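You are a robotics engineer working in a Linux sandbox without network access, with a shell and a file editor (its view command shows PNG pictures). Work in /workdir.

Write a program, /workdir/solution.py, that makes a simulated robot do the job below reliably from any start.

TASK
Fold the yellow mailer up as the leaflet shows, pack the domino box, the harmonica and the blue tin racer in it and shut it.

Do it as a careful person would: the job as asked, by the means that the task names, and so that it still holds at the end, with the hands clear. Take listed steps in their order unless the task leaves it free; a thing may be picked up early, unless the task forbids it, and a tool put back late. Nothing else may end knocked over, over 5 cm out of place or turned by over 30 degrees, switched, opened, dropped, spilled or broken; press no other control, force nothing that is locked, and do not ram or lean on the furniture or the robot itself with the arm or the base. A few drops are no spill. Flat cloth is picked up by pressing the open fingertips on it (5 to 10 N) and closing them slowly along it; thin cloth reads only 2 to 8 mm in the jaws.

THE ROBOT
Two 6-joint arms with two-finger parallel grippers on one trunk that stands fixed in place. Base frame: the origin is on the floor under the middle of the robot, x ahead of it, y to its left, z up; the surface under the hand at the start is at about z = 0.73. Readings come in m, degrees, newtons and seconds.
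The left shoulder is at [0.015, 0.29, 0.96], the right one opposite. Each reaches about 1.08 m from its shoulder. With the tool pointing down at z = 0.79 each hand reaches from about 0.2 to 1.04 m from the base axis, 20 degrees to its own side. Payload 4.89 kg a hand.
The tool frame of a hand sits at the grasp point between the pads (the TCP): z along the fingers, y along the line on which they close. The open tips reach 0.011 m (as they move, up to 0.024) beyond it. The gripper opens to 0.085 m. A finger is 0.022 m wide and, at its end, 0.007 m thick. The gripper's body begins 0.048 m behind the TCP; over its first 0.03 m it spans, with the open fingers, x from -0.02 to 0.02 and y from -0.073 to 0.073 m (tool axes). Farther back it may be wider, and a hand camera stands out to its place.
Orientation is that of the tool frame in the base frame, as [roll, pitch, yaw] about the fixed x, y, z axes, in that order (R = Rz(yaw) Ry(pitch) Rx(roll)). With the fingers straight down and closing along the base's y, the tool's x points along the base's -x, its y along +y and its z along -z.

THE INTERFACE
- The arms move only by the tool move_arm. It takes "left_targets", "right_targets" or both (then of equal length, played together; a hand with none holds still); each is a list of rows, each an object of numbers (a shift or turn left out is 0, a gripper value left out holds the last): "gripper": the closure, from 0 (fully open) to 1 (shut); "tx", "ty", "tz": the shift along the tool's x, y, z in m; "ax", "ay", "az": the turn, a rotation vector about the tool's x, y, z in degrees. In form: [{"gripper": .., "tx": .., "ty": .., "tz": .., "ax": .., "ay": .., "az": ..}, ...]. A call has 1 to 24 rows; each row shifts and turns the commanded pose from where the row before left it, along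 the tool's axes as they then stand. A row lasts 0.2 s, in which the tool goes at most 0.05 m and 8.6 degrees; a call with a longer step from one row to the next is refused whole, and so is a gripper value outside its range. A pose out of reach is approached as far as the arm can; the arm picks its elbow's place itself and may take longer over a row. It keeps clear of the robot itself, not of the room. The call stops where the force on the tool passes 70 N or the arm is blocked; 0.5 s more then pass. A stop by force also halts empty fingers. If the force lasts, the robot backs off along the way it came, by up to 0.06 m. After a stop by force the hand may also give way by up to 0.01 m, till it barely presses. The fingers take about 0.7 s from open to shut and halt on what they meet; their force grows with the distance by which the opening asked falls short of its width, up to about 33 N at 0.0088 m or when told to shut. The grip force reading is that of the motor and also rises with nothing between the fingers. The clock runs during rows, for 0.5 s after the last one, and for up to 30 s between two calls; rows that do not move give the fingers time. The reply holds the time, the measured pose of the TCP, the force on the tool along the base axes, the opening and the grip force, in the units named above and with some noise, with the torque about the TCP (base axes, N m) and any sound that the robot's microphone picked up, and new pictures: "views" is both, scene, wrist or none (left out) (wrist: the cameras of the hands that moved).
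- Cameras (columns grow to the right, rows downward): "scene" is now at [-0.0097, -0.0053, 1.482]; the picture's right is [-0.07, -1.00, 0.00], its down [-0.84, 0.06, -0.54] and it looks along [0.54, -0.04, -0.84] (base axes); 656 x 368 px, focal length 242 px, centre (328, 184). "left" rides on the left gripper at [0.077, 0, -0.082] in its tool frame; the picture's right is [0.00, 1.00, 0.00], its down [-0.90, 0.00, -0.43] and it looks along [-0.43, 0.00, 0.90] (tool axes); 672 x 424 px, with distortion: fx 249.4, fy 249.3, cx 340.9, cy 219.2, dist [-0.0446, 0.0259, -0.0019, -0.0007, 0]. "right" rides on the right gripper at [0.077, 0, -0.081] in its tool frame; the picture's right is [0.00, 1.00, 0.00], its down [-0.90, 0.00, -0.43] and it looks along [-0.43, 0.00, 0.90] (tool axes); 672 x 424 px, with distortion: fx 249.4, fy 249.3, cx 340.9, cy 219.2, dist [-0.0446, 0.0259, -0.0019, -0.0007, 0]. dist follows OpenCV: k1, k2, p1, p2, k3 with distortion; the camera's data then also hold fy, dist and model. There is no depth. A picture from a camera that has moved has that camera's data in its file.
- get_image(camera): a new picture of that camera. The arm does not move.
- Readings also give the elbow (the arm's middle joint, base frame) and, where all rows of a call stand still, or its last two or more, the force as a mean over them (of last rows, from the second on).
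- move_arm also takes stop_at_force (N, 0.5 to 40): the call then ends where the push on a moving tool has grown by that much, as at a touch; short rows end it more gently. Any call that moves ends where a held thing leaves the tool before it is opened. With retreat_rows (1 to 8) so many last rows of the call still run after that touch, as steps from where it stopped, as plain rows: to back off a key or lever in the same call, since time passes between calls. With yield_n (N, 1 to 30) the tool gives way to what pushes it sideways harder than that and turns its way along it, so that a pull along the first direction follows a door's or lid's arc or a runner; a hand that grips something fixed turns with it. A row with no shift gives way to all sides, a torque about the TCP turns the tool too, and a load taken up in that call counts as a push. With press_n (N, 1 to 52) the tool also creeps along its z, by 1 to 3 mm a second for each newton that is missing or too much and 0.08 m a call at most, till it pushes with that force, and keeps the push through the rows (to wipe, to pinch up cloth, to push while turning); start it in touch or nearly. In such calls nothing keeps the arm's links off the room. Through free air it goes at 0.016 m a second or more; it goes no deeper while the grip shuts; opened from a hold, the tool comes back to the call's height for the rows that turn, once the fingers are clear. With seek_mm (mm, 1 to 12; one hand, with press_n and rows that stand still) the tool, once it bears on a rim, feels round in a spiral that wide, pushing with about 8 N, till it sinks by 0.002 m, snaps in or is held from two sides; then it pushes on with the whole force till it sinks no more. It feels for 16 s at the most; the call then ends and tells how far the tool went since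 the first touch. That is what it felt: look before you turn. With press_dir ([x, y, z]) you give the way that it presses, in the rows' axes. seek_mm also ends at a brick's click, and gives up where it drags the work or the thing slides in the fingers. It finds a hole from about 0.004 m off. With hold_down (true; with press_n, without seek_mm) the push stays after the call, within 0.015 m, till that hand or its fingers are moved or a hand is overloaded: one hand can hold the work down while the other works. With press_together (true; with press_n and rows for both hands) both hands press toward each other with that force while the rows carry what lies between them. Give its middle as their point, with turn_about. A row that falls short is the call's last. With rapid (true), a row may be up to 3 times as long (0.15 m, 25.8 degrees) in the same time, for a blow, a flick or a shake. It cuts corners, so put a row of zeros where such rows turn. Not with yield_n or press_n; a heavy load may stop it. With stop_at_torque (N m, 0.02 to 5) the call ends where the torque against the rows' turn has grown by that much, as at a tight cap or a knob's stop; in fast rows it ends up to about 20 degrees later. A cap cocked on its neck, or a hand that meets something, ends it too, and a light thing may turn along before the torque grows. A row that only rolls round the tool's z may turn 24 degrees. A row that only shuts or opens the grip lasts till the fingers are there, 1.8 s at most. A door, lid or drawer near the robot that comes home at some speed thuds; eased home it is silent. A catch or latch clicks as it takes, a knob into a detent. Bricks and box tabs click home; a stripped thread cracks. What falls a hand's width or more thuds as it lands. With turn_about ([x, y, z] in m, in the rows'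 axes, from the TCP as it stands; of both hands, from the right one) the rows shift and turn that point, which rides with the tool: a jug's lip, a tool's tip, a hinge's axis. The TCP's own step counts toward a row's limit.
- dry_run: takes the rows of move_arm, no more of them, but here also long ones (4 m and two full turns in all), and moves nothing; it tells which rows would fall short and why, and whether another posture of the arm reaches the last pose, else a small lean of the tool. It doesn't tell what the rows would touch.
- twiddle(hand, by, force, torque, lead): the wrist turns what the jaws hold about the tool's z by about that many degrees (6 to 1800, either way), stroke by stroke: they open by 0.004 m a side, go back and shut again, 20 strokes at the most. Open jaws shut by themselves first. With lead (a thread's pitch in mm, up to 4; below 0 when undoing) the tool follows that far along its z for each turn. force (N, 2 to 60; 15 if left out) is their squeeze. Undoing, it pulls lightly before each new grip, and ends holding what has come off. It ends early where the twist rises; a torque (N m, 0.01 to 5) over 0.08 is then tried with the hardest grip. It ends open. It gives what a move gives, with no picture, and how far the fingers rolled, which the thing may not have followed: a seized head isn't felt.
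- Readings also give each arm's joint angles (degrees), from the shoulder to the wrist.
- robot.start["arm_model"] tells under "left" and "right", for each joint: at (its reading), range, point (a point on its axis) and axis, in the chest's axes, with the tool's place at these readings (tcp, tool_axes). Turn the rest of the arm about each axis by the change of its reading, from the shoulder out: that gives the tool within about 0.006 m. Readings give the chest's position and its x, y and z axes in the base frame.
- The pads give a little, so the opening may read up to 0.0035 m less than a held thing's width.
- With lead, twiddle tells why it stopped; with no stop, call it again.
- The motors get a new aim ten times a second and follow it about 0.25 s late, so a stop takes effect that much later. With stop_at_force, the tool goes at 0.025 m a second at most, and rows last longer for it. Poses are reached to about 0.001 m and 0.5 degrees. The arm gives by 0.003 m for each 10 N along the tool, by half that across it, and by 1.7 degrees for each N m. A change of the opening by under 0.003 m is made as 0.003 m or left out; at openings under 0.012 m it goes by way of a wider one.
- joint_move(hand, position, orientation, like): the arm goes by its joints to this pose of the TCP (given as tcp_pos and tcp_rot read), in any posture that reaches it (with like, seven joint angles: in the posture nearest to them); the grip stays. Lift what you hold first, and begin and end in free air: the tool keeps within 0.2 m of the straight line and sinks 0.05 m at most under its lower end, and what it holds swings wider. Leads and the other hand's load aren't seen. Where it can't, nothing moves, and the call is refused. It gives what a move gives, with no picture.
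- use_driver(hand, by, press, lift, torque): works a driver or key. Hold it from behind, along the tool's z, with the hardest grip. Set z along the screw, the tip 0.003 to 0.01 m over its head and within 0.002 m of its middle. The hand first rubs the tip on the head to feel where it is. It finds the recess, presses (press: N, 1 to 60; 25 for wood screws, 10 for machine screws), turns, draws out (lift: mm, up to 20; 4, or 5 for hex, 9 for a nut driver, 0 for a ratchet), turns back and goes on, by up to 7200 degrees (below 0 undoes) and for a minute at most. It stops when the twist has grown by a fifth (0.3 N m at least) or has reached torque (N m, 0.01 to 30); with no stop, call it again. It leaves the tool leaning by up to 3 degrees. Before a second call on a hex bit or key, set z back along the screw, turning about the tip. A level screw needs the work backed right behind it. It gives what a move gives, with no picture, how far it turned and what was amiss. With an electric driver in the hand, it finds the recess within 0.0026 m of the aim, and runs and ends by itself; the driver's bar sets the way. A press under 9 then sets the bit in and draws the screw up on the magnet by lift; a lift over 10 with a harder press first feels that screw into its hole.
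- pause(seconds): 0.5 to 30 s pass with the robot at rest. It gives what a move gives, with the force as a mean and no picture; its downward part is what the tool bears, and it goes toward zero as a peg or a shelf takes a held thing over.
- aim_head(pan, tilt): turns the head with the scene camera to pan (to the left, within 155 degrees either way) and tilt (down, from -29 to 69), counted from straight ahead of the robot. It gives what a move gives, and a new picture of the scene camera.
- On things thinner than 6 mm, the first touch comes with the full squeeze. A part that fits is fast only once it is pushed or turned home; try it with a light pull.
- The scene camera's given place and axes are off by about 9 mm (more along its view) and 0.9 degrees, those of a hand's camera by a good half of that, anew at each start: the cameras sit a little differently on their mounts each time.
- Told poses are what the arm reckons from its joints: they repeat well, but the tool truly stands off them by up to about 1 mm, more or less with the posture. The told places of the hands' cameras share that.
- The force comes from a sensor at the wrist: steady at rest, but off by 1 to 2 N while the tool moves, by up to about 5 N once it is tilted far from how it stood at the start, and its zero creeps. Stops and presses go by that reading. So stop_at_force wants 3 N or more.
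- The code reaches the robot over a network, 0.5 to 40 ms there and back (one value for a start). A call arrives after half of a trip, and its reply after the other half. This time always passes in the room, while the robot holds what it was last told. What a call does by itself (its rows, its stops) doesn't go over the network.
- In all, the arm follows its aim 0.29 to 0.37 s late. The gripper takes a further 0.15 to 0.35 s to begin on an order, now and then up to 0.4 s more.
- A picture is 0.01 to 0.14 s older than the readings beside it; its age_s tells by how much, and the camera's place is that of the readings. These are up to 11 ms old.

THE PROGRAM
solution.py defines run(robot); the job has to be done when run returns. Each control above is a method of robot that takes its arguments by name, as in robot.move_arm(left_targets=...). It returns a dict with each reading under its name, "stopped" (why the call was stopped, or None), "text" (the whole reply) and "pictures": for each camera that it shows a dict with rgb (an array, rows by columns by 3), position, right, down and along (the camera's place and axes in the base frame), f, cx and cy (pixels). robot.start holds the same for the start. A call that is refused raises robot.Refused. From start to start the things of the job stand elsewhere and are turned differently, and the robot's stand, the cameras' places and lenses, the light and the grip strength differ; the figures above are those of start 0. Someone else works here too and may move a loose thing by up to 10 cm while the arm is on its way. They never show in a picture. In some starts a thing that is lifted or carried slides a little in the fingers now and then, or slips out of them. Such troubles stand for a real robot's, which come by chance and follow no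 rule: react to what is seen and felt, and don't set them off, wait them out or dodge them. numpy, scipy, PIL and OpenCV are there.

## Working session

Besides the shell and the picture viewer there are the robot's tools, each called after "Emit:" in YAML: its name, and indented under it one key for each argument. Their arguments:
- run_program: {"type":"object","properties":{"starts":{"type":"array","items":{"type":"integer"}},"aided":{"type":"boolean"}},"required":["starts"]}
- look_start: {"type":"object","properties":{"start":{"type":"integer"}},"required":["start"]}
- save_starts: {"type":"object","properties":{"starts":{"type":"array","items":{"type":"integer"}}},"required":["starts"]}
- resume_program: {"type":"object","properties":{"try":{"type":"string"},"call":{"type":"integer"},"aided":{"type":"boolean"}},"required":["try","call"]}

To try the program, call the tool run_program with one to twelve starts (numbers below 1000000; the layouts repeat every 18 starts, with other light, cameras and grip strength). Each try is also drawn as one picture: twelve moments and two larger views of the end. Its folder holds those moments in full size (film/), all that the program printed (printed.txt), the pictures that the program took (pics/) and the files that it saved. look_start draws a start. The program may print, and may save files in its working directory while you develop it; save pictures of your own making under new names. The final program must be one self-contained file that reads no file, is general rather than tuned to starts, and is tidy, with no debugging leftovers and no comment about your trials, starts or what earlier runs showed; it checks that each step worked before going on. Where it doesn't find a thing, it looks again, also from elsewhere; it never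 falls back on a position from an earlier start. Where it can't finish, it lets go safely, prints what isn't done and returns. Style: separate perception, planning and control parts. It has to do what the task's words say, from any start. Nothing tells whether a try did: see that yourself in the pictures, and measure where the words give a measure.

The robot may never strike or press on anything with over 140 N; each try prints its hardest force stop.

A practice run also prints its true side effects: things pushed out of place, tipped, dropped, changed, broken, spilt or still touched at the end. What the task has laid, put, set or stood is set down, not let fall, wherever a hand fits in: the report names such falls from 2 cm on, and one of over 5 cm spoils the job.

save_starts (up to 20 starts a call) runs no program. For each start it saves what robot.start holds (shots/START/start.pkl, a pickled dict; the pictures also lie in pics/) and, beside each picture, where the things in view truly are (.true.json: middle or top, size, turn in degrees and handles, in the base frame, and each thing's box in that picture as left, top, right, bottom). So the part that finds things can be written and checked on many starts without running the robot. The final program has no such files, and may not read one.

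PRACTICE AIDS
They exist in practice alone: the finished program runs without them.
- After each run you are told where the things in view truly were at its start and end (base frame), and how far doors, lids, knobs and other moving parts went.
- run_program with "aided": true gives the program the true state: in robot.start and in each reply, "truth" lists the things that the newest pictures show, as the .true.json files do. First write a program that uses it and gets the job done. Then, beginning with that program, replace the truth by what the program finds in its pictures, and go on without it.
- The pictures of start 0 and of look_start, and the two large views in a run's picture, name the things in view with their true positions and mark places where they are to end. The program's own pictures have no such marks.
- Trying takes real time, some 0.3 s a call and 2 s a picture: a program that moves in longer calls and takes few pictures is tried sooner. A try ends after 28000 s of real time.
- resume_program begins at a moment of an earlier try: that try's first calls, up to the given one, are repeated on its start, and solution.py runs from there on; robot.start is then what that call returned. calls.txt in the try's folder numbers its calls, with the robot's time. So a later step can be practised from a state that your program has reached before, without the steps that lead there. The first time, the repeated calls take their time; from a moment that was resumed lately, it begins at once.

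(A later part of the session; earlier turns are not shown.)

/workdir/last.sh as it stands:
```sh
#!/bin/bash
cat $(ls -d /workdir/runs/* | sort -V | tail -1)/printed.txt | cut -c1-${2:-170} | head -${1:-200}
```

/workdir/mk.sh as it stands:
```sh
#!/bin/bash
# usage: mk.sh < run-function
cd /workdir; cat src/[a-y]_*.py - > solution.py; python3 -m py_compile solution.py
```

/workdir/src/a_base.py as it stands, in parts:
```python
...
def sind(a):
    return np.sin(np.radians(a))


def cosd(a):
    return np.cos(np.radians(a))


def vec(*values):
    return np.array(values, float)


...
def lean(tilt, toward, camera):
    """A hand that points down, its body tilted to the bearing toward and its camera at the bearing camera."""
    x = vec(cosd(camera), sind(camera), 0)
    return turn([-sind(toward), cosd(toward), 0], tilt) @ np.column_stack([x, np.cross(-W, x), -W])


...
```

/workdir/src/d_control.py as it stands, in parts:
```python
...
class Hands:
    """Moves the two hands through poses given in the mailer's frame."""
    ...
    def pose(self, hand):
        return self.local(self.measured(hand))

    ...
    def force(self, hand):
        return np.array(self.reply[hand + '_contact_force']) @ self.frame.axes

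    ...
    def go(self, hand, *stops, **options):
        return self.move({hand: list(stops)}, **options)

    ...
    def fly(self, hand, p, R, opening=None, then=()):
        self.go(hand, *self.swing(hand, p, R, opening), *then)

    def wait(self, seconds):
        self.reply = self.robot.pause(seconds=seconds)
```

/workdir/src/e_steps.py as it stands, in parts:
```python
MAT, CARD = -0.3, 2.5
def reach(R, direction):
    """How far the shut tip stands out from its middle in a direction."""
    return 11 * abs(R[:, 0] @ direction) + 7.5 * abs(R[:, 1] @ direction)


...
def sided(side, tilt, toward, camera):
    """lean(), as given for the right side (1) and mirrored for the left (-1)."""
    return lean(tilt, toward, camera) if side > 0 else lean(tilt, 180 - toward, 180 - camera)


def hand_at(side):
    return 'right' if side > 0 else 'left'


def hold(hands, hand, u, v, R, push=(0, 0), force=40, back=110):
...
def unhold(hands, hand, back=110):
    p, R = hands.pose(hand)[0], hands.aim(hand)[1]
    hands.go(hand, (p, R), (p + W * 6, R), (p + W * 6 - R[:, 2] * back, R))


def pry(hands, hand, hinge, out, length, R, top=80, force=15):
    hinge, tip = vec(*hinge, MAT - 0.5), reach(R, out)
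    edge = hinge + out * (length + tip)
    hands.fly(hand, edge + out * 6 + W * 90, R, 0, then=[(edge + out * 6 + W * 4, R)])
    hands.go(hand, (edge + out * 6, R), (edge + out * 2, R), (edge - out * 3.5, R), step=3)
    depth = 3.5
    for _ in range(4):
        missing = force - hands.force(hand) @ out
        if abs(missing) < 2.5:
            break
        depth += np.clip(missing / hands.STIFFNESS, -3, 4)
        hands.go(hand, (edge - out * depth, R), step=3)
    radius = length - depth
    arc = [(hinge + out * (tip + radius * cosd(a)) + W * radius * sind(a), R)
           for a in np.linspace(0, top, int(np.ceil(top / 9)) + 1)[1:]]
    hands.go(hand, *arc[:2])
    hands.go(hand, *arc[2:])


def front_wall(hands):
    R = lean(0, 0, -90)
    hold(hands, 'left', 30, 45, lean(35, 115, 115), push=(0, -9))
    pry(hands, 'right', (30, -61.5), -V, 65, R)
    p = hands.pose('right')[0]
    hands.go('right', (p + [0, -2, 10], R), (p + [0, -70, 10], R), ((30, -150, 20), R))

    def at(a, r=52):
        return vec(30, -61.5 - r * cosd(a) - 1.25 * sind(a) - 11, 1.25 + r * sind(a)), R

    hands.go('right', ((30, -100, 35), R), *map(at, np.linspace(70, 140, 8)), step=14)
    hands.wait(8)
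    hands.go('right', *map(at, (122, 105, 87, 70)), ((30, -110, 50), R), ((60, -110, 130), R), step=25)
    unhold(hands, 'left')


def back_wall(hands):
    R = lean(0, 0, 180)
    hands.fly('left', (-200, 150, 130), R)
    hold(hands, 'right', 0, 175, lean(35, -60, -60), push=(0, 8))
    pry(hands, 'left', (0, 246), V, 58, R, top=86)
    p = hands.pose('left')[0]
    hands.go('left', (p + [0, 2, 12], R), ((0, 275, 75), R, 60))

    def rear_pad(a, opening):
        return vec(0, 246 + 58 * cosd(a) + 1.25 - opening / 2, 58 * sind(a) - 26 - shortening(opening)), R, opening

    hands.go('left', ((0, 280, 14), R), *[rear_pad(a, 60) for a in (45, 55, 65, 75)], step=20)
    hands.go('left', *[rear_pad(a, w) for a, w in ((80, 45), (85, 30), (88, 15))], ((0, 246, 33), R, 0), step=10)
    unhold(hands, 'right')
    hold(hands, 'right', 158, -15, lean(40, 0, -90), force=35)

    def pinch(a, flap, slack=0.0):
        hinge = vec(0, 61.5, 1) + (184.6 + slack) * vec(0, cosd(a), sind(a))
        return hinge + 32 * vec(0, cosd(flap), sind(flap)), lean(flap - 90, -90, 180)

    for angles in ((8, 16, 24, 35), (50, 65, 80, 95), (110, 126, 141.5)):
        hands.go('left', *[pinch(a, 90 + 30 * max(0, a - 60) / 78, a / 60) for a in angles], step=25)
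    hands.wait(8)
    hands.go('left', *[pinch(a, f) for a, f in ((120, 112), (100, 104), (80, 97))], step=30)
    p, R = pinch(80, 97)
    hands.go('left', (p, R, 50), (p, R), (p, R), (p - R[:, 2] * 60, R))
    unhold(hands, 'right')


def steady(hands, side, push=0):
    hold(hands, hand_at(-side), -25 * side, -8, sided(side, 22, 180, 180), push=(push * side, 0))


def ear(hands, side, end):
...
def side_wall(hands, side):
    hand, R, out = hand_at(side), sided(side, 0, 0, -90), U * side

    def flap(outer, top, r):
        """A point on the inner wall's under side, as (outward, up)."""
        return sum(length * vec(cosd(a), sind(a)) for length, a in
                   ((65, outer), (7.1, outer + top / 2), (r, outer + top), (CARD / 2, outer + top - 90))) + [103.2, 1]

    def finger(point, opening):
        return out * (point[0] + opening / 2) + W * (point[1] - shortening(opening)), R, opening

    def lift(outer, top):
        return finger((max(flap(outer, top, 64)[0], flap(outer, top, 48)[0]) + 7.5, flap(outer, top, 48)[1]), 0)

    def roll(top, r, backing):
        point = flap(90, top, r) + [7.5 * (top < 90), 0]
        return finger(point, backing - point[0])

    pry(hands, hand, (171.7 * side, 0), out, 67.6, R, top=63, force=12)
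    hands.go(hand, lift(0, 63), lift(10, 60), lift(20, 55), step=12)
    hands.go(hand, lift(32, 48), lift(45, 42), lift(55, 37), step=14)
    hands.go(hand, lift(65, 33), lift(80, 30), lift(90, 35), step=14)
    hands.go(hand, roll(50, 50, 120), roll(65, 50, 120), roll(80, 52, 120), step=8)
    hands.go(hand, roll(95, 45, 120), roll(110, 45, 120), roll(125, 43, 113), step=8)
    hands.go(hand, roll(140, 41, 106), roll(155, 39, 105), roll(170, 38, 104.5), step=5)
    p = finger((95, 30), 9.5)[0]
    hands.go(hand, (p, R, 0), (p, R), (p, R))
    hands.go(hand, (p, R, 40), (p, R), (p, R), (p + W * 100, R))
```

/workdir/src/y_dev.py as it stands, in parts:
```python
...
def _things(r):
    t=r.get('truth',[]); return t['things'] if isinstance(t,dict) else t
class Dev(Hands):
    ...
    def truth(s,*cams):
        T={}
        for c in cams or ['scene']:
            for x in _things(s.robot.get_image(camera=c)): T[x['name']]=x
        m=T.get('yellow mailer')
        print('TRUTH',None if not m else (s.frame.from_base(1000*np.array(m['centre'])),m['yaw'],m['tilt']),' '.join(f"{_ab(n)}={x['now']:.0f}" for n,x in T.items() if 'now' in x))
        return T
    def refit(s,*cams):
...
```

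```bash
cd /workdir; ./last.sh 26 130
```

```text
TRUTH (array([-213.,  440.,    1.]), -91.0, 0) riw=0 llw=0 l=-0 tf=-0 lbe=0 bw=-0 rwt=0 rbe=0 rlw=0
run       2.3 r [ 200.1 -140.1  149.5] e [ 0.1 -0.1 -0.5] F [0. 0. 0.] w0   fw=0
hold      7.5 l [29.8 44.8 14.6] e [-0.2 -0.2  0.1] F [-1.  0. -2.] w0   fw=0
hold      9.3 l [29.8 44.9  8.4] e [-0.2  3.  13.6] F [-3. -2. 42.] w0   fw=-0
hold      10.1 l [29.7 44.8  8.4] e [ 0.6  6.1 13.2] F [ 0.  6. 36.] w0   fw=-0
hold      10.9 l [29.8 44.8  8.3] e [ 0.5  7.2 14.3] F [ 1.  8. 39.] w0   fw=-0
pry       12.9 r [  29.5 -143.5    2.8] e [-0.5  0.  -0.4] F [ 0. -0.  1.] w0   fw=-0
pry       14.7 r [  30.3 -136.9    0. ] e [ 0.3 -2.9  0.8] F [ 3. -8.  4.] w0   fw=-0
pry       15.5 r [  30.3 -136.8    0. ] e [ 0.3 -5.2  0.8] F [  2. -13.   5.] w0   fw=-0
pry       16.5 r [  30.2 -135.2   16. ] e [ 0.2 -6.3 -1.3] F [  0. -14.  -1.] w0   fw=13
pry       18.5 r [ 30.2 -83.   57.3] e [ 0.2 -0.2 -0.2] F [-0. -1.  1.] w0   fw=-0
front_wal 20.1 r [  30.4 -150.7   19.1] e [ 0.4 -0.7 -0.9] F [-0. -1.  1.] w0   fw=-0
front_wal 23.3 r [ 30.1 -33.8  35.2] e [ 0.1 -0.3  0.5] F [ 0. -1.  0.] w0   fw=-0
wait      31.8 l [29.8 44.4  8.3] e [ 0.5  6.8 14.3] F [ 0.  6. 39.] w0   fw=-0
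wait      31.8 r [ 30.3 -34.1  34.4] e [ 0.3 -0.6 -0.3] F [-0. -1.  0.] w0   fw=-0
front_wal 34.4 r [  60.1 -110.5  129.9] e [ 0.1 -0.5 -0.1] F [-0. -1. -0.] w0   fw=-0
unhold    36.0 l [  2.8 101.9 104.9] e [-0.3  0.4  0.4] F [-0.  1. -2.] w0   fw=-0
TRUTH (array([0. , 0.2, 2. ]), -91.0, 0) bw=0 l=-0 fw=-0 rfe=0 lbe=0 rbe=0 llw=-0 rlw=-0 tf=-0 row=0 low=0 rwt=-0
wait      84.2 l [   0.2 -100.9  144.9] e [0.2 0.6 0.2] F [2. 4. 0.] w3   bw=136
wait      84.2 r [157.8 -16.1   5.2] e [-0.7  1.9 13.3] F [ 0. -0. 34.] w0   bw=136
TRUTH (array([-1.4, -2.6,  2. ]), -90.0, 0) riw=0 rwt=0 row=-0 rlw=0 rbe=-1 llw=0 rfe=0 tf=6 lbe=-1 liw=0 lwt=0
hold      94.8 l [-24.8  -8.4  12. ] e [ 0.2 -0.4 -0.3] F [1. 0. 0.] w0   fw=0 bw=77 lfe=0 lbe=-1
hold      96.6 l [-24.9  -7.3   6.2] e [ 0.1  0.7 13.7] F [ 2. -9. 44.] w0   fw=0 bw=77 lfe=0 lbe=-1
hold      97.4 l [-25.   -7.4   6.3] e [-0.7  3.2 12.6] F [ 1. -0. 39.] w0   fw=0 bw=77 lfe=0 lbe=-1
ear       99.8 r [142.9 -98.2  13.8] e [-0.1  0.   0.8] F [ 0. -2.  1.] w0   fw=0 bw=77 rfe=0 lfe=0 lbe=-1
ear       103.7 r [ 67.6 -33.   12.7] e [ 0.4 -0.  -0.3] F [ 1. -1.  1.] w0   fw=0 bw=77 rfe=0 rbe=-1 lfe=0 lbe=-1
```

```bash
cd /workdir; ./mk.sh <<'E'
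def run(robot):
    h=Dev(robot); h.watch=['fw']; h.refit(); h.quiet=True
    hold(h, 'left', 30, 45, lean(35, 115, 115), push=(0, -12),force=45)
    A=lambda:[x['now'] for x in _things(h.reply) if x['name'].endswith('front wall')][0]
    for name,R in (('x',lean(0,0,-90)),('x+2',lean(2,90,-90)),('y',lean(0,0,-20)),('y0',lean(0,0,0))):
      if name=='y': continue
      for depth in (5.5,9):
        hinge,out=vec(30,-61.5,MAT-.5),-V; tip=reach(R,out); edge=hinge+out*(65+tip)+W*(reach(R,W))
        h.fly('right',edge+out*6+W*20,R,0,then=[(edge+out*6+W*4,R)])
        h.go('right',(edge+out*6,R),(edge+out*2,R),(edge-out*depth,R),step=3)
        s=f"{name} d={depth} z0={h.pose('right')[0][2]-reach(R,W):.1f} F0={h.force('right')} a0={A()}"
        h.go('right',(edge-out*(depth+.5)+W*9,R))
        for k in range(4):
            z=h.pose('right')[0][2]-reach(R,W)
            s+=f" | a={A()} slip={z-65*sind(A()):.1f} F={h.force('right')[1:]}"
            Hands.wait(h,.5)
        print(s)
        h.go('right',(edge+out*6+W*9,R))
    h.truth()
E
```

```text
(no output)
```

Emit:
resume_program:
  try: "runs/011_start14"
  call: 2
  aided: true

```text
start 14: the program ran to its end; ended at 67 s after 54 calls; force stops 0; side effects: toy box is still touched; picture: runs/012_start14/film.png
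truly, at the start (base frame, m): yellow mailer middle [0.44, 0.213, 0.731], turned -91.0 degrees; domino box middle [0.547, -0.209, 0.748], turned -55.0 degrees; yellow mailer inside top [0.444, 0.213, 0.733], turned -91.0 degrees; harmonica middle [0.692, -0.12, 0.748], turned -54.0 degrees; blue tin racer middle [0.624, -0.162, 0.748], turned -64.0 degrees; posting board middle [0.607, -0.173, 0.734], turned -58.0 degrees; yellow mailer right inner wall middle [0.438, 0.005, 0.731], turned to 0.0 degrees (shut 90.0, open 0.0); yellow mailer left lid wing middle [0.628, 0.327, 0.731], turned to 0.0 degrees (shut 90.0, open 0.0); yellow mailer lid middle [0.626, 0.211, 0.731], turned to -0.0 degrees (shut 90.0, open 0.0); yellow mailer tuck flap middle [0.715, 0.21, 0.731], turned to -0.0 degrees (shut 90.0, open 0.0); yellow mailer left back ear middle [0.534, 0.339, 0.731], turned to 0.0 degrees (shut 90.0, open 0.0); yellow mailer back wall middle [0.534, 0.212, 0.731], turned to -0.0 degrees (shut 90.0, open 0.0); yellow mailer right wall top middle [0.438, 0.041, 0.731], turned to 0.0 degrees (shut 90.0, open 0.0); mailer leaflet middle [0.902, 0.213, 0.863], turned -85.0 degrees; yellow mailer right back ear middle [0.531, 0.084, 0.731], turned to 0.0 degrees (shut 90.0, open 0.0); yellow mailer right lid wing middle [0.626, 0.094, 0.731], turned to 0.0 degrees (shut 90.0, open 0.0)
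truly, at the end (base frame, m): yellow mailer middle [0.439, 0.213, 0.731], turned -91.0 degrees; domino box middle [0.547, -0.209, 0.748], turned -55.0 degrees; yellow mailer inside top [0.443, 0.213, 0.733], turned -91.0 degrees; harmonica middle [0.692, -0.12, 0.748], turned -54.0 degrees; blue tin racer middle [0.624, -0.162, 0.748], turned -64.0 degrees; yellow mailer back wall middle [0.533, 0.212, 0.732], turned to 0.1 degrees (shut 90.0, open 0.0); yellow mailer front wall middle [0.345, 0.214, 0.732], turned to -0.0 degrees (shut 90.0, open 0.0); yellow mailer right back ear middle [0.53, 0.084, 0.732], turned to 0.1 degrees (shut 90.0, open 0.0); yellow mailer right front ear middle [0.345, 0.086, 0.732], turned to 0.0 degrees (shut 90.0, open 0.0); yellow mailer right outer wall middle [0.438, 0.077, 0.732], turned to 0.1 degrees (shut 90.0, open 0.0); yellow mailer lid middle [0.626, 0.211, 0.732], turned to -0.1 degrees (shut 90.0, open 0.0); yellow mailer left back ear middle [0.533, 0.339, 0.732], turned to 0.0 degrees (shut 90.0, open 0.0); yellow mailer right wall top middle [0.437, 0.041, 0.732], turned to -0.0 degrees (shut 90.0, open 0.0); yellow mailer right lid wing middle [0.625, 0.095, 0.732], turned to -0.0 degrees (shut 90.0, open 0.0); yellow mailer left front ear middle [0.348, 0.341, 0.732], turned to -0.0 degrees (shut 90.0, open 0.0); yellow mailer left outer wall middle [0.441, 0.349, 0.732], turned to 0.0 degrees (shut 90.0, open 0.0)
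truly, parts that move: yellow mailer right inner wall turns from 90 (shut) to 0 (open) degrees: 0 at the start, 0 to 0 on the way, -0 at the end; yellow mailer left lid wing turns from 90 (shut) to 0 (open) degrees: 0 at the start, 0 to 0 on the way, -0 at the end; yellow mailer lid turns from 90 (shut) to 0 (open) degrees: -0 at the start, -0.1 to -0 on the way, -0.1 at the end; yellow mailer tuck flap turns from 90 (shut) to 0 (open) degrees: -0 at the start, -0 to -0 on the way, -0 at the end; yellow mailer left back ear turns from 90 (shut) to 0 (open) degrees: 0 at the start, 0 to 0 on the way, 0 at the end; yellow mailer back wall turns from 90 (shut) to 0 (open) degrees: -0 at the start, -0 to 0.1 on the way, 0.1 at the end; yellow mailer right wall top turns from 90 (shut) to 0 (open) degrees: 0 at the start, 0 to 0 on the way, -0 at the end; yellow mailer right back ear turns from 90 (shut) to 0 (open) degrees: 0 at the start, 0 to 0.1 on the way, 0.1 at the end
TRUTH (array([-213.,  440.,    1.]), -91.0, 0) rfe=-0 riw=0 rwt=0 row=0 fw=0 rbe=0 llw=0 l=-0 tf=-0 lbe=0 bw=-0
x d=5.5 z0=0.3 F0=[-1.3 -9.9  1.1] a0=-0.0 | a=6.7 slip=0.3 F=[-8.9 -0.9] | a=6.8 slip=0.4 F=[-9.4 -1. ] | a=6.8 slip=0.4 F=[-9.7 -0.9] | a=6.8 slip=0.4 F=[-9.6 -0.8]
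x d=9 z0=0.3 F0=[  1.  -18.6   2.5] a0=0.1 | a=6.6 slip=-0.1 F=[-19.   -0.6] | a=6.6 slip=0.0 F=[-19.1  -0.9] | a=6.6 slip=0.0 F=[-18.9  -0.6] | a=6.6 slip=0.0 F=[-18.8  -0.8]
x+2 d=5.5 z0=0.4 F0=[  1.  -10.9   2.2] a0=-0.0 | a=6.2 slip=0.7 F=[-10.9  -0.8] | a=6.2 slip=0.7 F=[-10.9  -0.8] | a=6.2 slip=0.7 F=[-11.1  -0.8] | a=6.2 slip=0.7 F=[-11.   -1.1]
x+2 d=9 z0=0.7 F0=[ -0.2 -20.5   3.4] a0=-0.0 | a=6.0 slip=0.6 F=[-18.8   0. ] | a=6.0 slip=0.7 F=[-18.8  -0.1] | a=6.0 slip=0.7 F=[-18.7   0.1] | a=6.0 slip=0.7 F=[-18.5   0. ]
y0 d=5.5 z0=0.6 F0=[-1.3 -4.6  0.9] a0=0.2 | a=0.1 slip=9.9 F=[-0.6 -0.4] | a=0.1 slip=10.0 F=[-0.6 -0.5] | a=0.1 slip=10.0 F=[-0.6 -0.4] | a=0.1 slip=10.0 F=[-0.5 -0.5]
y0 d=9 z0=2.8 F0=[-1.  -2.5  4.3] a0=-0.0 | a=-0.0 slip=9.3 F=[-0.1 -0.3] | a=-0.0 slip=9.4 F=[-0.1 -0.2] | a=-0.0 slip=9.4 F=[-0.1 -0.2] | a=-0.0 slip=9.4 F=[-0.5 -0.3]
TRUTH (array([-0.4, -0.7,  1. ]), -91.0, 0) bw=0 fw=-0 rbe=0 rfe=0 row=0 l=-0 lbe=0 rwt=-0 rlw=-0 lfe=-0 low=0 riw=-0
```

```bash
cd /workdir; python3 - <<'E'
s=open('src/e_steps.py').read()
a=s.index('def pry('); b=s.index('def front_wall(')
s=s[:a]+'''def pry(hands, hand, hinge, out, length, R, top=80, force=19):
    hinge, tip = vec(*hinge, MAT - 0.7), reach(R, out)
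    edge = hinge + out * (length + tip)
    hands.fly(hand, edge + out * 6 + W * 90, R, 0, then=[(edge + out * 6 + W * 4, R)])
    depth = force / hands.STIFFNESS
    hands.go(hand, (edge + out * 6, R), (edge + out * 2, R), (edge - out * depth, R), step=3)
    for _ in range(4):
        missing = force - hands.force(hand) @ out
        if abs(missing) < 2:
            break
        depth += np.clip(missing / hands.STIFFNESS, -3, 4)
        hands.go(hand, (edge - out * depth, R), step=3)
    radius = length - depth
    arc = [(hinge + out * (tip + radius * cosd(a)) + W * radius * sind(a), R)
           for a in [3, 6, 9, 12, 16, 20, 25, 30, *np.linspace(36, top, 7)]]
    for i in range(0,15,3): hands.go(hand, *arc[i:i+3])
    p = hands.pose(hand)[0]
    hands.go(hand, (p, R), (p + out * 2 + W * 12, R))


'''+s[b:]
s=s.replace("push=(0, -9))","push=(0, -12), force=45)").replace("push=(0, 8))","push=(0, 12), force=45)")
s=s.replace("""    p = hands.pose('right')[0]
    hands.go('right', (p + [0, -2, 10], R), (p + [0, -70, 10], R), ((30, -150, 20), R))
""","""    hands.go('right', ((30, -150, 70), R), ((30, -150, 20), R))
""")
s=s.replace("""    pry(hands, 'left', (0, 246), V, 58, R, top=86)
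    p = hands.pose('left')[0]
    hands.go('left', (p + [0, 2, 12], R), ((0, 275, 75), R, 60))
""","""    pry(hands, 'left', (0, 246), V, 58, lean(0, 0, -90), top=84)
    hands.fly('left', (0, 275, 80), R, 60)
""")
s=s.replace("hands.fly('left', (-200, 150, 130), R)","hands.fly('left', (-200, 150, 130), lean(0, 0, -90))")
s=s.replace("""    pry(hands, hand, (171.7 * side, 0), out, 67.6, R, top=63, force=12)
    hands.go(hand, lift(0, 63), lift(10, 60), lift(20, 55), step=12)
""","""    pry(hands, hand, (171.7 * side, 0), out, 67.6, sided(side, 0, 0, 0), top=88, force=14)
    hands.truth(hand,'scene')
    hands.fly(hand, out * 250 + W * 90, R, then=[(out * 250 + W * 10, R)])
    hands.go(hand, lift(0, 45), lift(0, 55), lift(10, 58), lift(20, 55), step=12)
""")
open('src/e_steps.py','w').write(s)
E
./mk.sh <<'E'
def run(robot):
    h=Dev(robot); h.watch=['fw']; h.refit()
    front_wall(h); h.quiet=True
    h.refit(); h.watch=['bw','tf']
    back_wall(h)
    h.fly('left',(-200,-20,220),lean(0,0,-150))
    h.refit('scene','left'); h.watch=['fw','bw','rfe','rbe','lfe','lbe']
    for side in (1,-1):
        steady(h,side)
        for end in (-1,1): ear(h,side,end)
        unhold(h,hand_at(-side)); h.quiet=True
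        h.fly(hand_at(-side),(-200*side,-20,150),lean(0,0,-90))
        h.refit()
    h.quiet=False; h.watch=['fw','bw','lfe','lbe','low','lwt','liw']
    steady(h,-1,10)
    side_wall(h,-1)
    unhold(h,'right')
    h.refit('scene','left','right')
E
cat >> src/y_dev.py <<'E'
E
```

```text
(no output)
```

Emit:
resume_program:
  try: "runs/011_start14"
  call: 2
  aided: true

```text
start 14: the program ran to its end; ended at 225 s after 108 calls; force stops 0; side effects: none; picture: runs/013_start14/film.png
truly, at the start (base frame, m): yellow mailer middle [0.44, 0.213, 0.731], turned -91.0 degrees; domino box middle [0.547, -0.209, 0.748], turned -55.0 degrees; yellow mailer inside top [0.444, 0.213, 0.733], turned -91.0 degrees; harmonica middle [0.692, -0.12, 0.748], turned -54.0 degrees; blue tin racer middle [0.624, -0.162, 0.748], turned -64.0 degrees; posting board middle [0.607, -0.173, 0.734], turned -58.0 degrees; yellow mailer right inner wall middle [0.438, 0.005, 0.731], turned to 0.0 degrees (shut 90.0, open 0.0); yellow mailer left lid wing middle [0.628, 0.327, 0.731], turned to 0.0 degrees (shut 90.0, open 0.0); yellow mailer lid middle [0.626, 0.211, 0.731], turned to -0.0 degrees (shut 90.0, open 0.0); yellow mailer tuck flap middle [0.715, 0.21, 0.731], turned to -0.0 degrees (shut 90.0, open 0.0); yellow mailer left back ear middle [0.534, 0.339, 0.731], turned to 0.0 degrees (shut 90.0, open 0.0); yellow mailer back wall middle [0.534, 0.212, 0.731], turned to -0.0 degrees (shut 90.0, open 0.0); yellow mailer right wall top middle [0.438, 0.041, 0.731], turned to 0.0 degrees (shut 90.0, open 0.0); mailer leaflet middle [0.902, 0.213, 0.863], turned -85.0 degrees; yellow mailer right back ear middle [0.531, 0.084, 0.731], turned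 to 0.0 degrees (shut 90.0, open 0.0); yellow mailer right lid wing middle [0.626, 0.094, 0.731], turned to 0.0 degrees (shut 90.0, open 0.0)
truly, at the end (base frame, m): yellow mailer middle [0.439, 0.216, 0.731], turned -90.0 degrees; domino box middle [0.547, -0.209, 0.748], turned -55.0 degrees; yellow mailer inside top [0.443, 0.216, 0.733], turned -90.0 degrees; blue tin racer middle [0.624, -0.162, 0.748], turned -64.0 degrees; yellow mailer left lid wing middle [0.539, 0.332, 0.851], turned to 0.4 degrees (shut 90.0, open 0.0); yellow mailer right front ear middle [0.397, 0.117, 0.768], turned to 90.5 degrees (shut 90.0, open 0.0); yellow mailer right back ear middle [0.484, 0.115, 0.77], turned to 88.0 degrees (shut 90.0, open 0.0); yellow mailer right lid wing middle [0.538, 0.099, 0.851], turned to 0.4 degrees (shut 90.0, open 0.0); yellow mailer left back ear middle [0.484, 0.316, 0.77], turned to 89.4 degrees (shut 90.0, open 0.0); yellow mailer left front ear middle [0.398, 0.317, 0.768], turned to 89.0 degrees (shut 90.0, open 0.0); yellow mailer lid middle [0.539, 0.216, 0.85], turned to 0.8 degrees (shut 90.0, open 0.0); yellow mailer front wall middle [0.37, 0.216, 0.763], turned to 77.6 degrees (shut 90.0, open 0.0); yellow mailer right outer wall middle [0.438, 0.08, 0.732], turned to 0.1 degrees (shut 90.0, open 0.0); yellow mailer back wall middle [0.511, 0.216, 0.763], turned to 71.6 degrees (shut 90.0, open 0.0); yellow mailer left outer wall middle [0.439, 0.352, 0.732], turned to 0.1 degrees (shut 90.0, open 0.0); yellow mailer tuck flap middle [0.563, 0.216, 0.936], turned to 5.6 degrees (shut 90.0, open 0.0)
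truly, parts that move: yellow mailer right inner wall turns from 90 (shut) to 0 (open) degrees: 0 at the start, 0 to 0 on the way, -0 at the end; yellow mailer left lid wing turns from 90 (shut) to 0 (open) degrees: 0 at the start, 0 to 0.5 on the way, 0.4 at the end; yellow mailer lid turns from 90 (shut) to 0 (open) degrees: -0 at the start, -0.1 to 10.7 on the way, 0.8 at the end; yellow mailer tuck flap turns from 90 (shut) to 0 (open) degrees: -0 at the start, -21.7 to 90.7 on the way, 5.6 at the end; yellow mailer left back ear turns from 90 (shut) to 0 (open) degrees: 0 at the start, -1.2 to 152.2 on the way, 89.4 at the end; yellow mailer back wall turns from 90 (shut) to 0 (open) degrees: -0 at the start, -0.1 to 136.1 on the way, 71.6 at the end; yellow mailer right wall top turns from 90 (shut) to 0 (open) degrees: 0 at the start, 0 to 2.7 on the way, 0.8 at the end; yellow mailer right back ear turns from 90 (shut) to 0 (open) degrees: 0 at the start, -2.4 to 149.8 on the way, 88 at the end
] w0   fw=77 bw=72 lfe=89 lbe=89 low=0 lwt=0 liw=0
pry       194.6 l [-256.5    0.3    3.1] e [-0.2  0.3  0.1] F [ 0. -0. -0.] w0   fw=77 bw=72 lfe=89 lbe=89 low=0 lwt=0 liw=0
pry       196.6 l [-249.8   -0.    -0.2] e [-4.4 -0.   0.8] F [-13.  -3.   1.] w0   fw=77 bw=72 lfe=89 lbe=89 low=0 lwt=0 liw=0
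pry       197.8 l [-249.2    0.1    9. ] e [-4.5  0.1  0.2] F [-14.  -3.   1.] w0   fw=77 bw=72 lfe=89 lbe=89 low=-0 lwt=4 liw=4
pry       199.0 l [-246.3    0.1   21.5] e [-4.6  0.1  1. ] F [-14.  -3.   3.] w0   fw=77 bw=72 lfe=89 lbe=89 low=-0 lwt=9 liw=10
pry       200.2 l [-237.1    0.5   38.5] e [-3.6  0.5  2.6] F [-13.  -3.   7.] w0   fw=77 bw=72 lfe=89 lbe=89 low=-0 lwt=14 liw=24
pry       201.4 l [-213.9    0.5   56.7] e [-1.7  0.5  2.3] F [-6.  1.  7.] w0   fw=77 bw=72 lfe=89 lbe=89 low=-0 lwt=8 liw=57
pry       202.6 l [-184.9    0.4   61.4] e [-0.   0.4 -0.3] F [-1.  1. -0.] w0   fw=77 bw=72 lfe=89 lbe=89 low=7 lwt=12 liw=74
pry       203.6 l [-186.9    0.3   73.4] e [ 0.  -0.1  0. ] F [-1. -1. -1.] w0   fw=77 bw=72 lfe=89 lbe=89 low=13 lwt=9 liw=66
TRUTH (array([-1.1,  0.8,  1. ]), -90.0, 0) liw=66 fw=77 rfe=90 lwt=9 bw=72 rbe=88 low=13 row=0 lfe=89 lbe=89 llw=0
side_wall 207.0 l [-249.3    0.6   10.2] e [0.7 0.6 0.2] F [-0. -0. -0.] w0   fw=77 bw=72 lfe=89 lbe=89 low=0 lwt=-0 liw=35
side_wall 209.4 l [-193.4    0.3   74.8] e [0.9 0.3 0.3] F [-0. -1. -0.] w0   fw=77 bw=72 lfe=89 lbe=89 low=0 lwt=0 liw=35
side_wall 211.2 l [-148.8    0.1  108.8] e [ 0.7  0.1 -0.3] F [ 0. -0. -0.] w0   fw=77 bw=72 lfe=89 lbe=89 low=0 lwt=0 liw=35
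side_wall 213.0 l [-81.1   0.6 112.7] e [ 0.9  0.6 -0.1] F [ 1. -0. -0.] w0   fw=77 bw=72 lfe=89 lbe=89 low=0
side_wall 215.0 l [-87.   -0.1  74.7] e [ 0.5 -0.1 -0.6] F [ 0. -0.  0.] w65   fw=77 bw=72 lfe=89 lbe=89 low=0 lwt=0
side_wall 216.6 l [-86.6  -0.2  41.6] e [ 0.3 -0.2 -0.6] F [ 0. -0.  0.] w52   fw=77 bw=72 lfe=89 lbe=89 low=0 lwt=0 liw=35
side_wall 218.4 l [-96.4   0.6  29.3] e [ 0.   0.6 -0.4] F [ 1. -0.  0.] w16   fw=78 bw=72 lfe=89 lbe=89 low=0 lwt=0 liw=35
side_wall 219.6 l [-99.3   0.5  29.8] e [ 0.5  0.5 -0.5] F [ 1. -0.  0.] w3   fw=78 bw=72 lfe=92 lbe=92 low=0 lwt=0 liw=35
side_wall 222.9 l [-99.7   0.9 129.3] e [ 0.1  0.9 -1. ] F [ 0. -0. -1.] w40   fw=78 bw=72 lfe=89 lbe=89 low=0
unhold    224.5 r [ 63.1  -8.2 114.2] e [-0.4  0.2 -0.3] F [-1. -1. -0.] w0   fw=78 bw=72 lfe=89 lbe=89 low=0
TRUTH (array([-1.1,  0.8,  1. ]), -90.0, 0) llw=0 rfe=90 rbe=88 rlw=0 lbe=89 lfe=89 l=1 fw=78 row=0 bw=72 low=0 tf=6
```

```bash
cd /workdir; ./last.sh 26 130
```

```text
TRUTH (array([-213.,  440.,    1.]), -91.0, 0) rfe=-0 riw=0 rwt=0 row=0 fw=0 rbe=0 llw=0 l=-0 tf=-0 lbe=0 bw=-0
hold      7.5 l [29.6 44.4 14.3] e [-0.4 -0.6 -0.2] F [-1.  0. -2.] w0   fw=0
hold      9.5 l [29.4 44.6  8.4] e [-0.6  3.8 15.4] F [-3. -3. 48.] w0   fw=-0
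hold      10.5 l [29.7 44.7  8.1] e [ 0.6  8.2 14.3] F [ 1.  9. 41.] w0   fw=-0
hold      11.3 l [29.7 44.7  8.1] e [ 0.2  9.2 15.6] F [ 1.  9. 44.] w0   fw=-0
pry       14.2 r [  30.  -144.8    4.4] e [-0.  -1.3  1.4] F [-0. -1.  0.] w0   fw=-0
pry       16.2 r [  29.  -137.1    0. ] e [-1.  -6.2  1. ] F [ -2. -15.   2.] w0   fw=-0
pry       17.0 r [  29.1 -137.1    0.1] e [-0.9 -7.4  1.1] F [ -2. -18.   2.] w0   fw=-0
pry       18.2 r [  29.2 -136.7    7. ] e [-0.8 -7.7 -0.9] F [ -0. -20.  -0.] w0   fw=6
pry       19.4 r [  29.3 -134.4   18. ] e [-0.7 -8.2 -0.5] F [ -0. -21.   1.] w0   fw=16
pry       20.6 r [  29.1 -126.7   35.5] e [-0.9 -7.9  2.9] F [  2. -23.   9.] w0   fw=33
pry       21.8 r [  29.2 -107.8   55.1] e [-0.8 -5.   7.6] F [  3. -17.  18.] w0   fw=57
pry       23.0 r [ 29.1 -84.   56.6] e [-0.9 -1.6  1.3] F [ 0. -4.  2.] w0   fw=80
pry       24.0 r [ 28.7 -86.5  69. ] e [-0.4 -0.5  0.4] F [-0. -1.  0.] w0   fw=39
front_wal 25.4 r [  29.1 -150.2   20.9] e [-0.9 -0.2  0.9] F [-0. -0.  1.] w0   fw=39
front_wal 28.6 r [ 28.5 -35.   38. ] e [-1.5 -1.6  3.3] F [ 0. -5.  6.] w0   fw=137
wait      37.1 l [29.8 44.6  8.1] e [ 0.3  9.1 15.5] F [-2.  9. 45.] w0   fw=138
wait      37.1 r [ 28.5 -34.6  37.5] e [-1.5 -1.1  2.8] F [ 0. -5.  5.] w0   fw=138
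front_wal 39.5 r [  59.6 -110.   130.7] e [-0.4 -0.   0.7] F [-0. -0. -0.] w0   fw=81
unhold    41.1 l [  3.  102.  104.1] e [-0.1  0.3 -0.1] F [-1.  0. -2.] w0   fw=81
TRUTH (array([-0.5,  0.3,  2. ]), -91.0, 0) bw=0 fw=81 l=-0 rfe=-1 lbe=0 rbe=0 llw=-0 rlw=-0 tf=-0 row=0 low=0 rwt=-0
wait      97.2 l [ -0.1 -99.5 144.1] e [-0.1  1.9 -0.6] F [2. 3. 0.] w3   bw=136 tf=-22
wait      97.2 r [155.7 -15.9   5. ] e [-2.7  1.1 12. ] F [-1. -3. 32.] w0   bw=136 tf=-22
TRUTH (array([-1.4, -1.8,  2. ]), -90.0, 0) riw=-0 rwt=1 rfe=-1 row=-0 rlw=0 rbe=-1 llw=0 lfe=-1 tf=6 lbe=-1 liw=0
wait      123.2 l [-24.8  -6.8   6.4] e [-0.7  3.6 12.7] F [ 1.  0. 39.] w0   fw=77 bw=77 rfe=154 rbe=-1 lfe=-1 lbe=-1
wait      123.2 r [ 66.5 -34.   13.3] e [-0.8 -1.   0.3] F [ 1. -1.  1.] w0   fw=77 bw=77 rfe=154 rbe=-1 lfe=-1 lbe=-1
```

```bash
cd /workdir; grep -n get_image runs/013_start14/calls.txt; python3 - <<'E'
s=open('src/e_steps.py').read()
s=s.replace("""((65, outer), (7.1, outer + top / 2),""","""((65, outer), (7.1, outer + top * top / 360),""")
s=s.replace("""        return finger((max(flap(outer, top, 64)[0], flap(outer, top, 48)[0]) + 7.5, flap(outer, top, 48)[1]), 0)
""","""        edge, low = flap(outer, top, 64), flap(outer, top, 44)
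        return finger((max(edge[0], low[0]) + 7.5, edge[1] - 22), 0)
""")
s=s.replace("""    hands.truth(hand,'scene')
""","")
s=s.replace("""    hands.go(hand, lift(0, 45), lift(0, 55), lift(10, 58), lift(20, 55), step=12)
""","""    hands.go(hand, lift(0, 30), lift(0, 42), lift(0, 55), step=10)
    hands.go(hand, lift(10, 58), lift(20, 55), step=12)
""")
s=s.replace("    for i in range(0,15,3): hands.go(hand, *arc[i:i+3])\n","    hands.go(hand, *arc)\n")
open('src/e_steps.py','w').write(s)
E
./mk.sh <<'E'
def run(robot):
    h=Dev(robot); h.refit(); h.watch=['fw','bw','lfe','lbe','low','lwt','liw']
    h.quiet=True; steady(h,-1,10); h.quiet=False
    side_wall(h,-1)
    unhold(h,'right')
    h.refit('scene','left','right')
E
```

```text
1:1 0.0 s get_image
3:3 2.3 s get_image
22:22 41.1 s get_image
53:53 106.2 s get_image
54:54 106.2 s get_image
68:68 143.9 s get_image
83:83 184.0 s get_image
96:96 203.6 s get_image
97:97 203.7 s get_image
108:108 224.5 s get_image
109:109 224.5 s get_image
110:110 224.5 s get_image
```

Emit:
resume_program:
  try: "runs/013_start14"
  call: 83
  aided: true

```text
start 14: the program ran to its end; ended at 224 s after 24 calls; force stops 0; side effects: none; picture: runs/014_start14/film.png
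truly, at the start (base frame, m): yellow mailer middle [0.44, 0.213, 0.731], turned -91.0 degrees; domino box middle [0.547, -0.209, 0.748], turned -55.0 degrees; yellow mailer inside top [0.444, 0.213, 0.733], turned -91.0 degrees; harmonica middle [0.692, -0.12, 0.748], turned -54.0 degrees; blue tin racer middle [0.624, -0.162, 0.748], turned -64.0 degrees; posting board middle [0.607, -0.173, 0.734], turned -58.0 degrees; yellow mailer right inner wall middle [0.438, 0.005, 0.731], turned to 0.0 degrees (shut 90.0, open 0.0); yellow mailer left lid wing middle [0.628, 0.327, 0.731], turned to 0.0 degrees (shut 90.0, open 0.0); yellow mailer lid middle [0.626, 0.211, 0.731], turned to -0.0 degrees (shut 90.0, open 0.0); yellow mailer tuck flap middle [0.715, 0.21, 0.731], turned to -0.0 degrees (shut 90.0, open 0.0); yellow mailer left back ear middle [0.534, 0.339, 0.731], turned to 0.0 degrees (shut 90.0, open 0.0); yellow mailer back wall middle [0.534, 0.212, 0.731], turned to -0.0 degrees (shut 90.0, open 0.0); yellow mailer right wall top middle [0.438, 0.041, 0.731], turned to 0.0 degrees (shut 90.0, open 0.0); mailer leaflet middle [0.902, 0.213, 0.863], turned -85.0 degrees; yellow mailer right back ear middle [0.531, 0.084, 0.731], turned to 0.0 degrees (shut 90.0, open 0.0); yellow mailer right lid wing middle [0.626, 0.094, 0.731], turned to 0.0 degrees (shut 90.0, open 0.0)
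truly, at the end (base frame, m): yellow mailer middle [0.439, 0.217, 0.731], turned -90.0 degrees; domino box middle [0.547, -0.209, 0.748], turned -55.0 degrees; yellow mailer inside top [0.443, 0.217, 0.733], turned -90.0 degrees; blue tin racer middle [0.624, -0.162, 0.748], turned -64.0 degrees; yellow mailer left lid wing middle [0.54, 0.332, 0.851], turned to 0.4 degrees (shut 90.0, open 0.0); yellow mailer right front ear middle [0.397, 0.117, 0.768], turned to 90.4 degrees (shut 90.0, open 0.0); yellow mailer right back ear middle [0.484, 0.115, 0.77], turned to 88.0 degrees (shut 90.0, open 0.0); yellow mailer right lid wing middle [0.539, 0.1, 0.851], turned to 0.4 degrees (shut 90.0, open 0.0); yellow mailer left back ear middle [0.485, 0.317, 0.77], turned to 89.3 degrees (shut 90.0, open 0.0); yellow mailer left front ear middle [0.398, 0.317, 0.768], turned to 89.0 degrees (shut 90.0, open 0.0); yellow mailer lid middle [0.539, 0.216, 0.85], turned to 0.8 degrees (shut 90.0, open 0.0); yellow mailer front wall middle [0.37, 0.217, 0.763], turned to 77.1 degrees (shut 90.0, open 0.0); yellow mailer right outer wall middle [0.439, 0.081, 0.732], turned to 0.0 degrees (shut 90.0, open 0.0); yellow mailer back wall middle [0.511, 0.216, 0.763], turned to 71.6 degrees (shut 90.0, open 0.0); yellow mailer left outer wall middle [0.44, 0.353, 0.732], turned to 0.3 degrees (shut 90.0, open 0.0); yellow mailer tuck flap middle [0.563, 0.216, 0.936], turned to 5.6 degrees (shut 90.0, open 0.0)
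truly, parts that move: yellow mailer right inner wall turns from 90 (shut) to 0 (open) degrees: 0 at the start, 0 to 0 on the way, -0 at the end; yellow mailer left lid wing turns from 90 (shut) to 0 (open) degrees: 0 at the start, 0 to 0.5 on the way, 0.4 at the end; yellow mailer lid turns from 90 (shut) to 0 (open) degrees: -0 at the start, -0.1 to 10.7 on the way, 0.8 at the end; yellow mailer tuck flap turns from 90 (shut) to 0 (open) degrees: -0 at the start, -21.7 to 90.7 on the way, 5.6 at the end; yellow mailer left back ear turns from 90 (shut) to 0 (open) degrees: 0 at the start, -1.2 to 152.2 on the way, 89.3 at the end; yellow mailer back wall turns from 90 (shut) to 0 (open) degrees: -0 at the start, -0.1 to 136.1 on the way, 71.6 at the end; yellow mailer right wall top turns from 90 (shut) to 0 (open) degrees: 0 at the start, 0 to 2.7 on the way, 0.8 at the end; yellow mailer right back ear turns from 90 (shut) to 0 (open) degrees: 0 at the start, -2.4 to 149.8 on the way, 88 at the end
TRUTH (array([-215.,  438.,    1.]), -90.0, 0) liw=0 lwt=0 low=0 lfe=89 lbe=89 llw=0 rlw=0 rfe=90 riw=-0 rwt=1 rbe=88
pry       194.8 l [-255.7   -0.1    3.4] e [ 0.6 -0.1  0.4] F [ 1. -0.  0.] w0   fw=77 bw=72 lfe=89 lbe=89 low=0 lwt=0 liw=0
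pry       196.8 l [-250.5   -0.4   -0.2] e [-5.  -0.4  0.8] F [-17.  -3.   1.] w0   fw=77 bw=72 lfe=89 lbe=89 low=0 lwt=0 liw=0
pry       197.6 l [-250.4   -0.4   -0.2] e [-4.  -0.4  0.8] F [-14.  -3.   1.] w0   fw=77 bw=72 lfe=89 lbe=89 low=0 lwt=0 liw=0
pry       201.2 l [-184.4   -0.2   62.7] e [ 0.5 -0.2  0. ] F [-1. -0.  0.] w0   fw=77 bw=72 lfe=89 lbe=89 low=4 lwt=11 liw=80
pry       202.2 l [-186.2   -0.6   74.5] e [ 0.1 -0.4 -0.2] F [-1.  0. -1.] w0   fw=77 bw=72 lfe=89 lbe=89 low=12 lwt=9 liw=70
side_wall 205.6 l [-249.9   -0.1   10.5] e [ 0.1 -0.1  0.5] F [-0. -0. -0.] w0   fw=77 bw=72 lfe=89 lbe=89 low=0 lwt=-0 liw=38
side_wall 207.4 l [-220.    -0.4   31.9] e [ 0.4 -0.4  0.1] F [-1. -0. -0.] w0   fw=77 bw=72 lfe=89 lbe=89 low=3 lwt=4 liw=55
side_wall 209.0 l [-195.5   -0.3   66.4] e [ 0.3 -0.3  0.3] F [-1. -0. -0.] w0   fw=77 bw=72 lfe=89 lbe=89 low=12 lwt=8 liw=65
side_wall 210.8 l [-151.5   -0.5  102.1] e [-0.2 -0.5 -0.3] F [-0. -0. -0.] w0   fw=77 bw=72 lfe=89 lbe=89 low=0 lwt=-0 liw=38
side_wall 212.6 l [-86.   -0.3 104.4] e [ 0.  -0.3  0.1] F [ 0. -0. -0.] w0   fw=77 bw=72 lfe=89 lbe=89 low=0
side_wall 214.4 l [-88.8  -0.2  77. ] e [-0.1 -0.2 -0.2] F [ 0. -0.  0.] w63   fw=77 bw=72 lfe=89 lbe=89 low=0 lwt=-0
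side_wall 216.0 l [-87.4  -0.1  44.2] e [ 0.3 -0.1 -0.1] F [ 0. -0.  0.] w51   fw=77 bw=72 lfe=89 lbe=89 low=0 lwt=-0 liw=38
side_wall 217.8 l [-96.5  -0.2  29.7] e [-0.  -0.2 -0.5] F [ 0. -0.  0.] w16   fw=77 bw=72 lfe=89 lbe=89 low=0 lwt=-0 liw=38
side_wall 219.0 l [-99.8  -0.1  30.1] e [-0.1 -0.1 -0.2] F [ 1.  0. -0.] w3   fw=77 bw=72 lfe=92 lbe=89 low=0 lwt=-0 liw=38
side_wall 222.3 l [-100.1    0.1  129.3] e [-0.4  0.1 -1. ] F [ 0.  0. -0.] w40   fw=77 bw=72 lfe=89 lbe=89 low=0
unhold    223.9 r [ 63.7  -7.6 114.9] e [ 0.5 -0.1  0.5] F [-0. -1.  0.] w0   fw=77 bw=72 lfe=89 lbe=89 low=0
TRUTH (array([-2.1,  0.8,  1. ]), -90.0, 0) llw=0 rfe=90 rbe=88 rlw=0 lbe=89 lfe=89 l=1 fw=77 row=0 bw=72 low=0 tf=6
```

```bash
cd /workdir; python3 - <<'E'
s=open('src/e_steps.py').read()
s=s.replace("""        edge, low = flap(outer, top, 64), flap(outer, top, 44)
        return finger((max(edge[0], low[0]) + 7.5, edge[1] - 22), 0)
""","""        edge, low = flap(outer, top, 64), flap(outer, top, 32)
        return finger((max(edge[0], low[0]) + 7.5, low[1]), 0)
""")
a=s.index("    hands.go(hand, lift(0, 30)"); b=s.index("    hands.go(hand, roll(140")
s=s[:a]+"""    hands.go(hand, lift(0, 30), lift(0, 45), lift(0, 60), lift(0, 75), lift(0, 90), lift(0, 105), step=10)
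    hands.go(hand, lift(10, 100), lift(20, 93), step=10)
    hands.go(hand, lift(32, 83), lift(45, 72), step=10)
    hands.go(hand, lift(60, 60), lift(75, 50), lift(90, 45), step=10)
    hands.go(hand, roll(55, 38, 120), roll(65, 40, 120), roll(80, 45, 120), step=8)
    hands.go(hand, roll(95, 42, 120), roll(110, 42, 120), roll(125, 42, 113), step=8)
"""+s[b:]
s=s.replace("""    hands.go(hand, (p, R, 0), (p, R), (p, R))
""","""    hands.go(hand, (p, R, 0), (p, R), (p, R), views='both')
""")
open('src/e_steps.py','w').write(s)
E
./mk.sh <<'E'
def run(robot):
    h=Dev(robot); h.refit(); h.watch=['fw','bw','lfe','lbe','low','lwt','liw']
    h.quiet=True; steady(h,-1,10); h.quiet=False
    side_wall(h,-1)
    unhold(h,'right')
    h.refit('scene','left','right')
E
```

```text
(no output)
```

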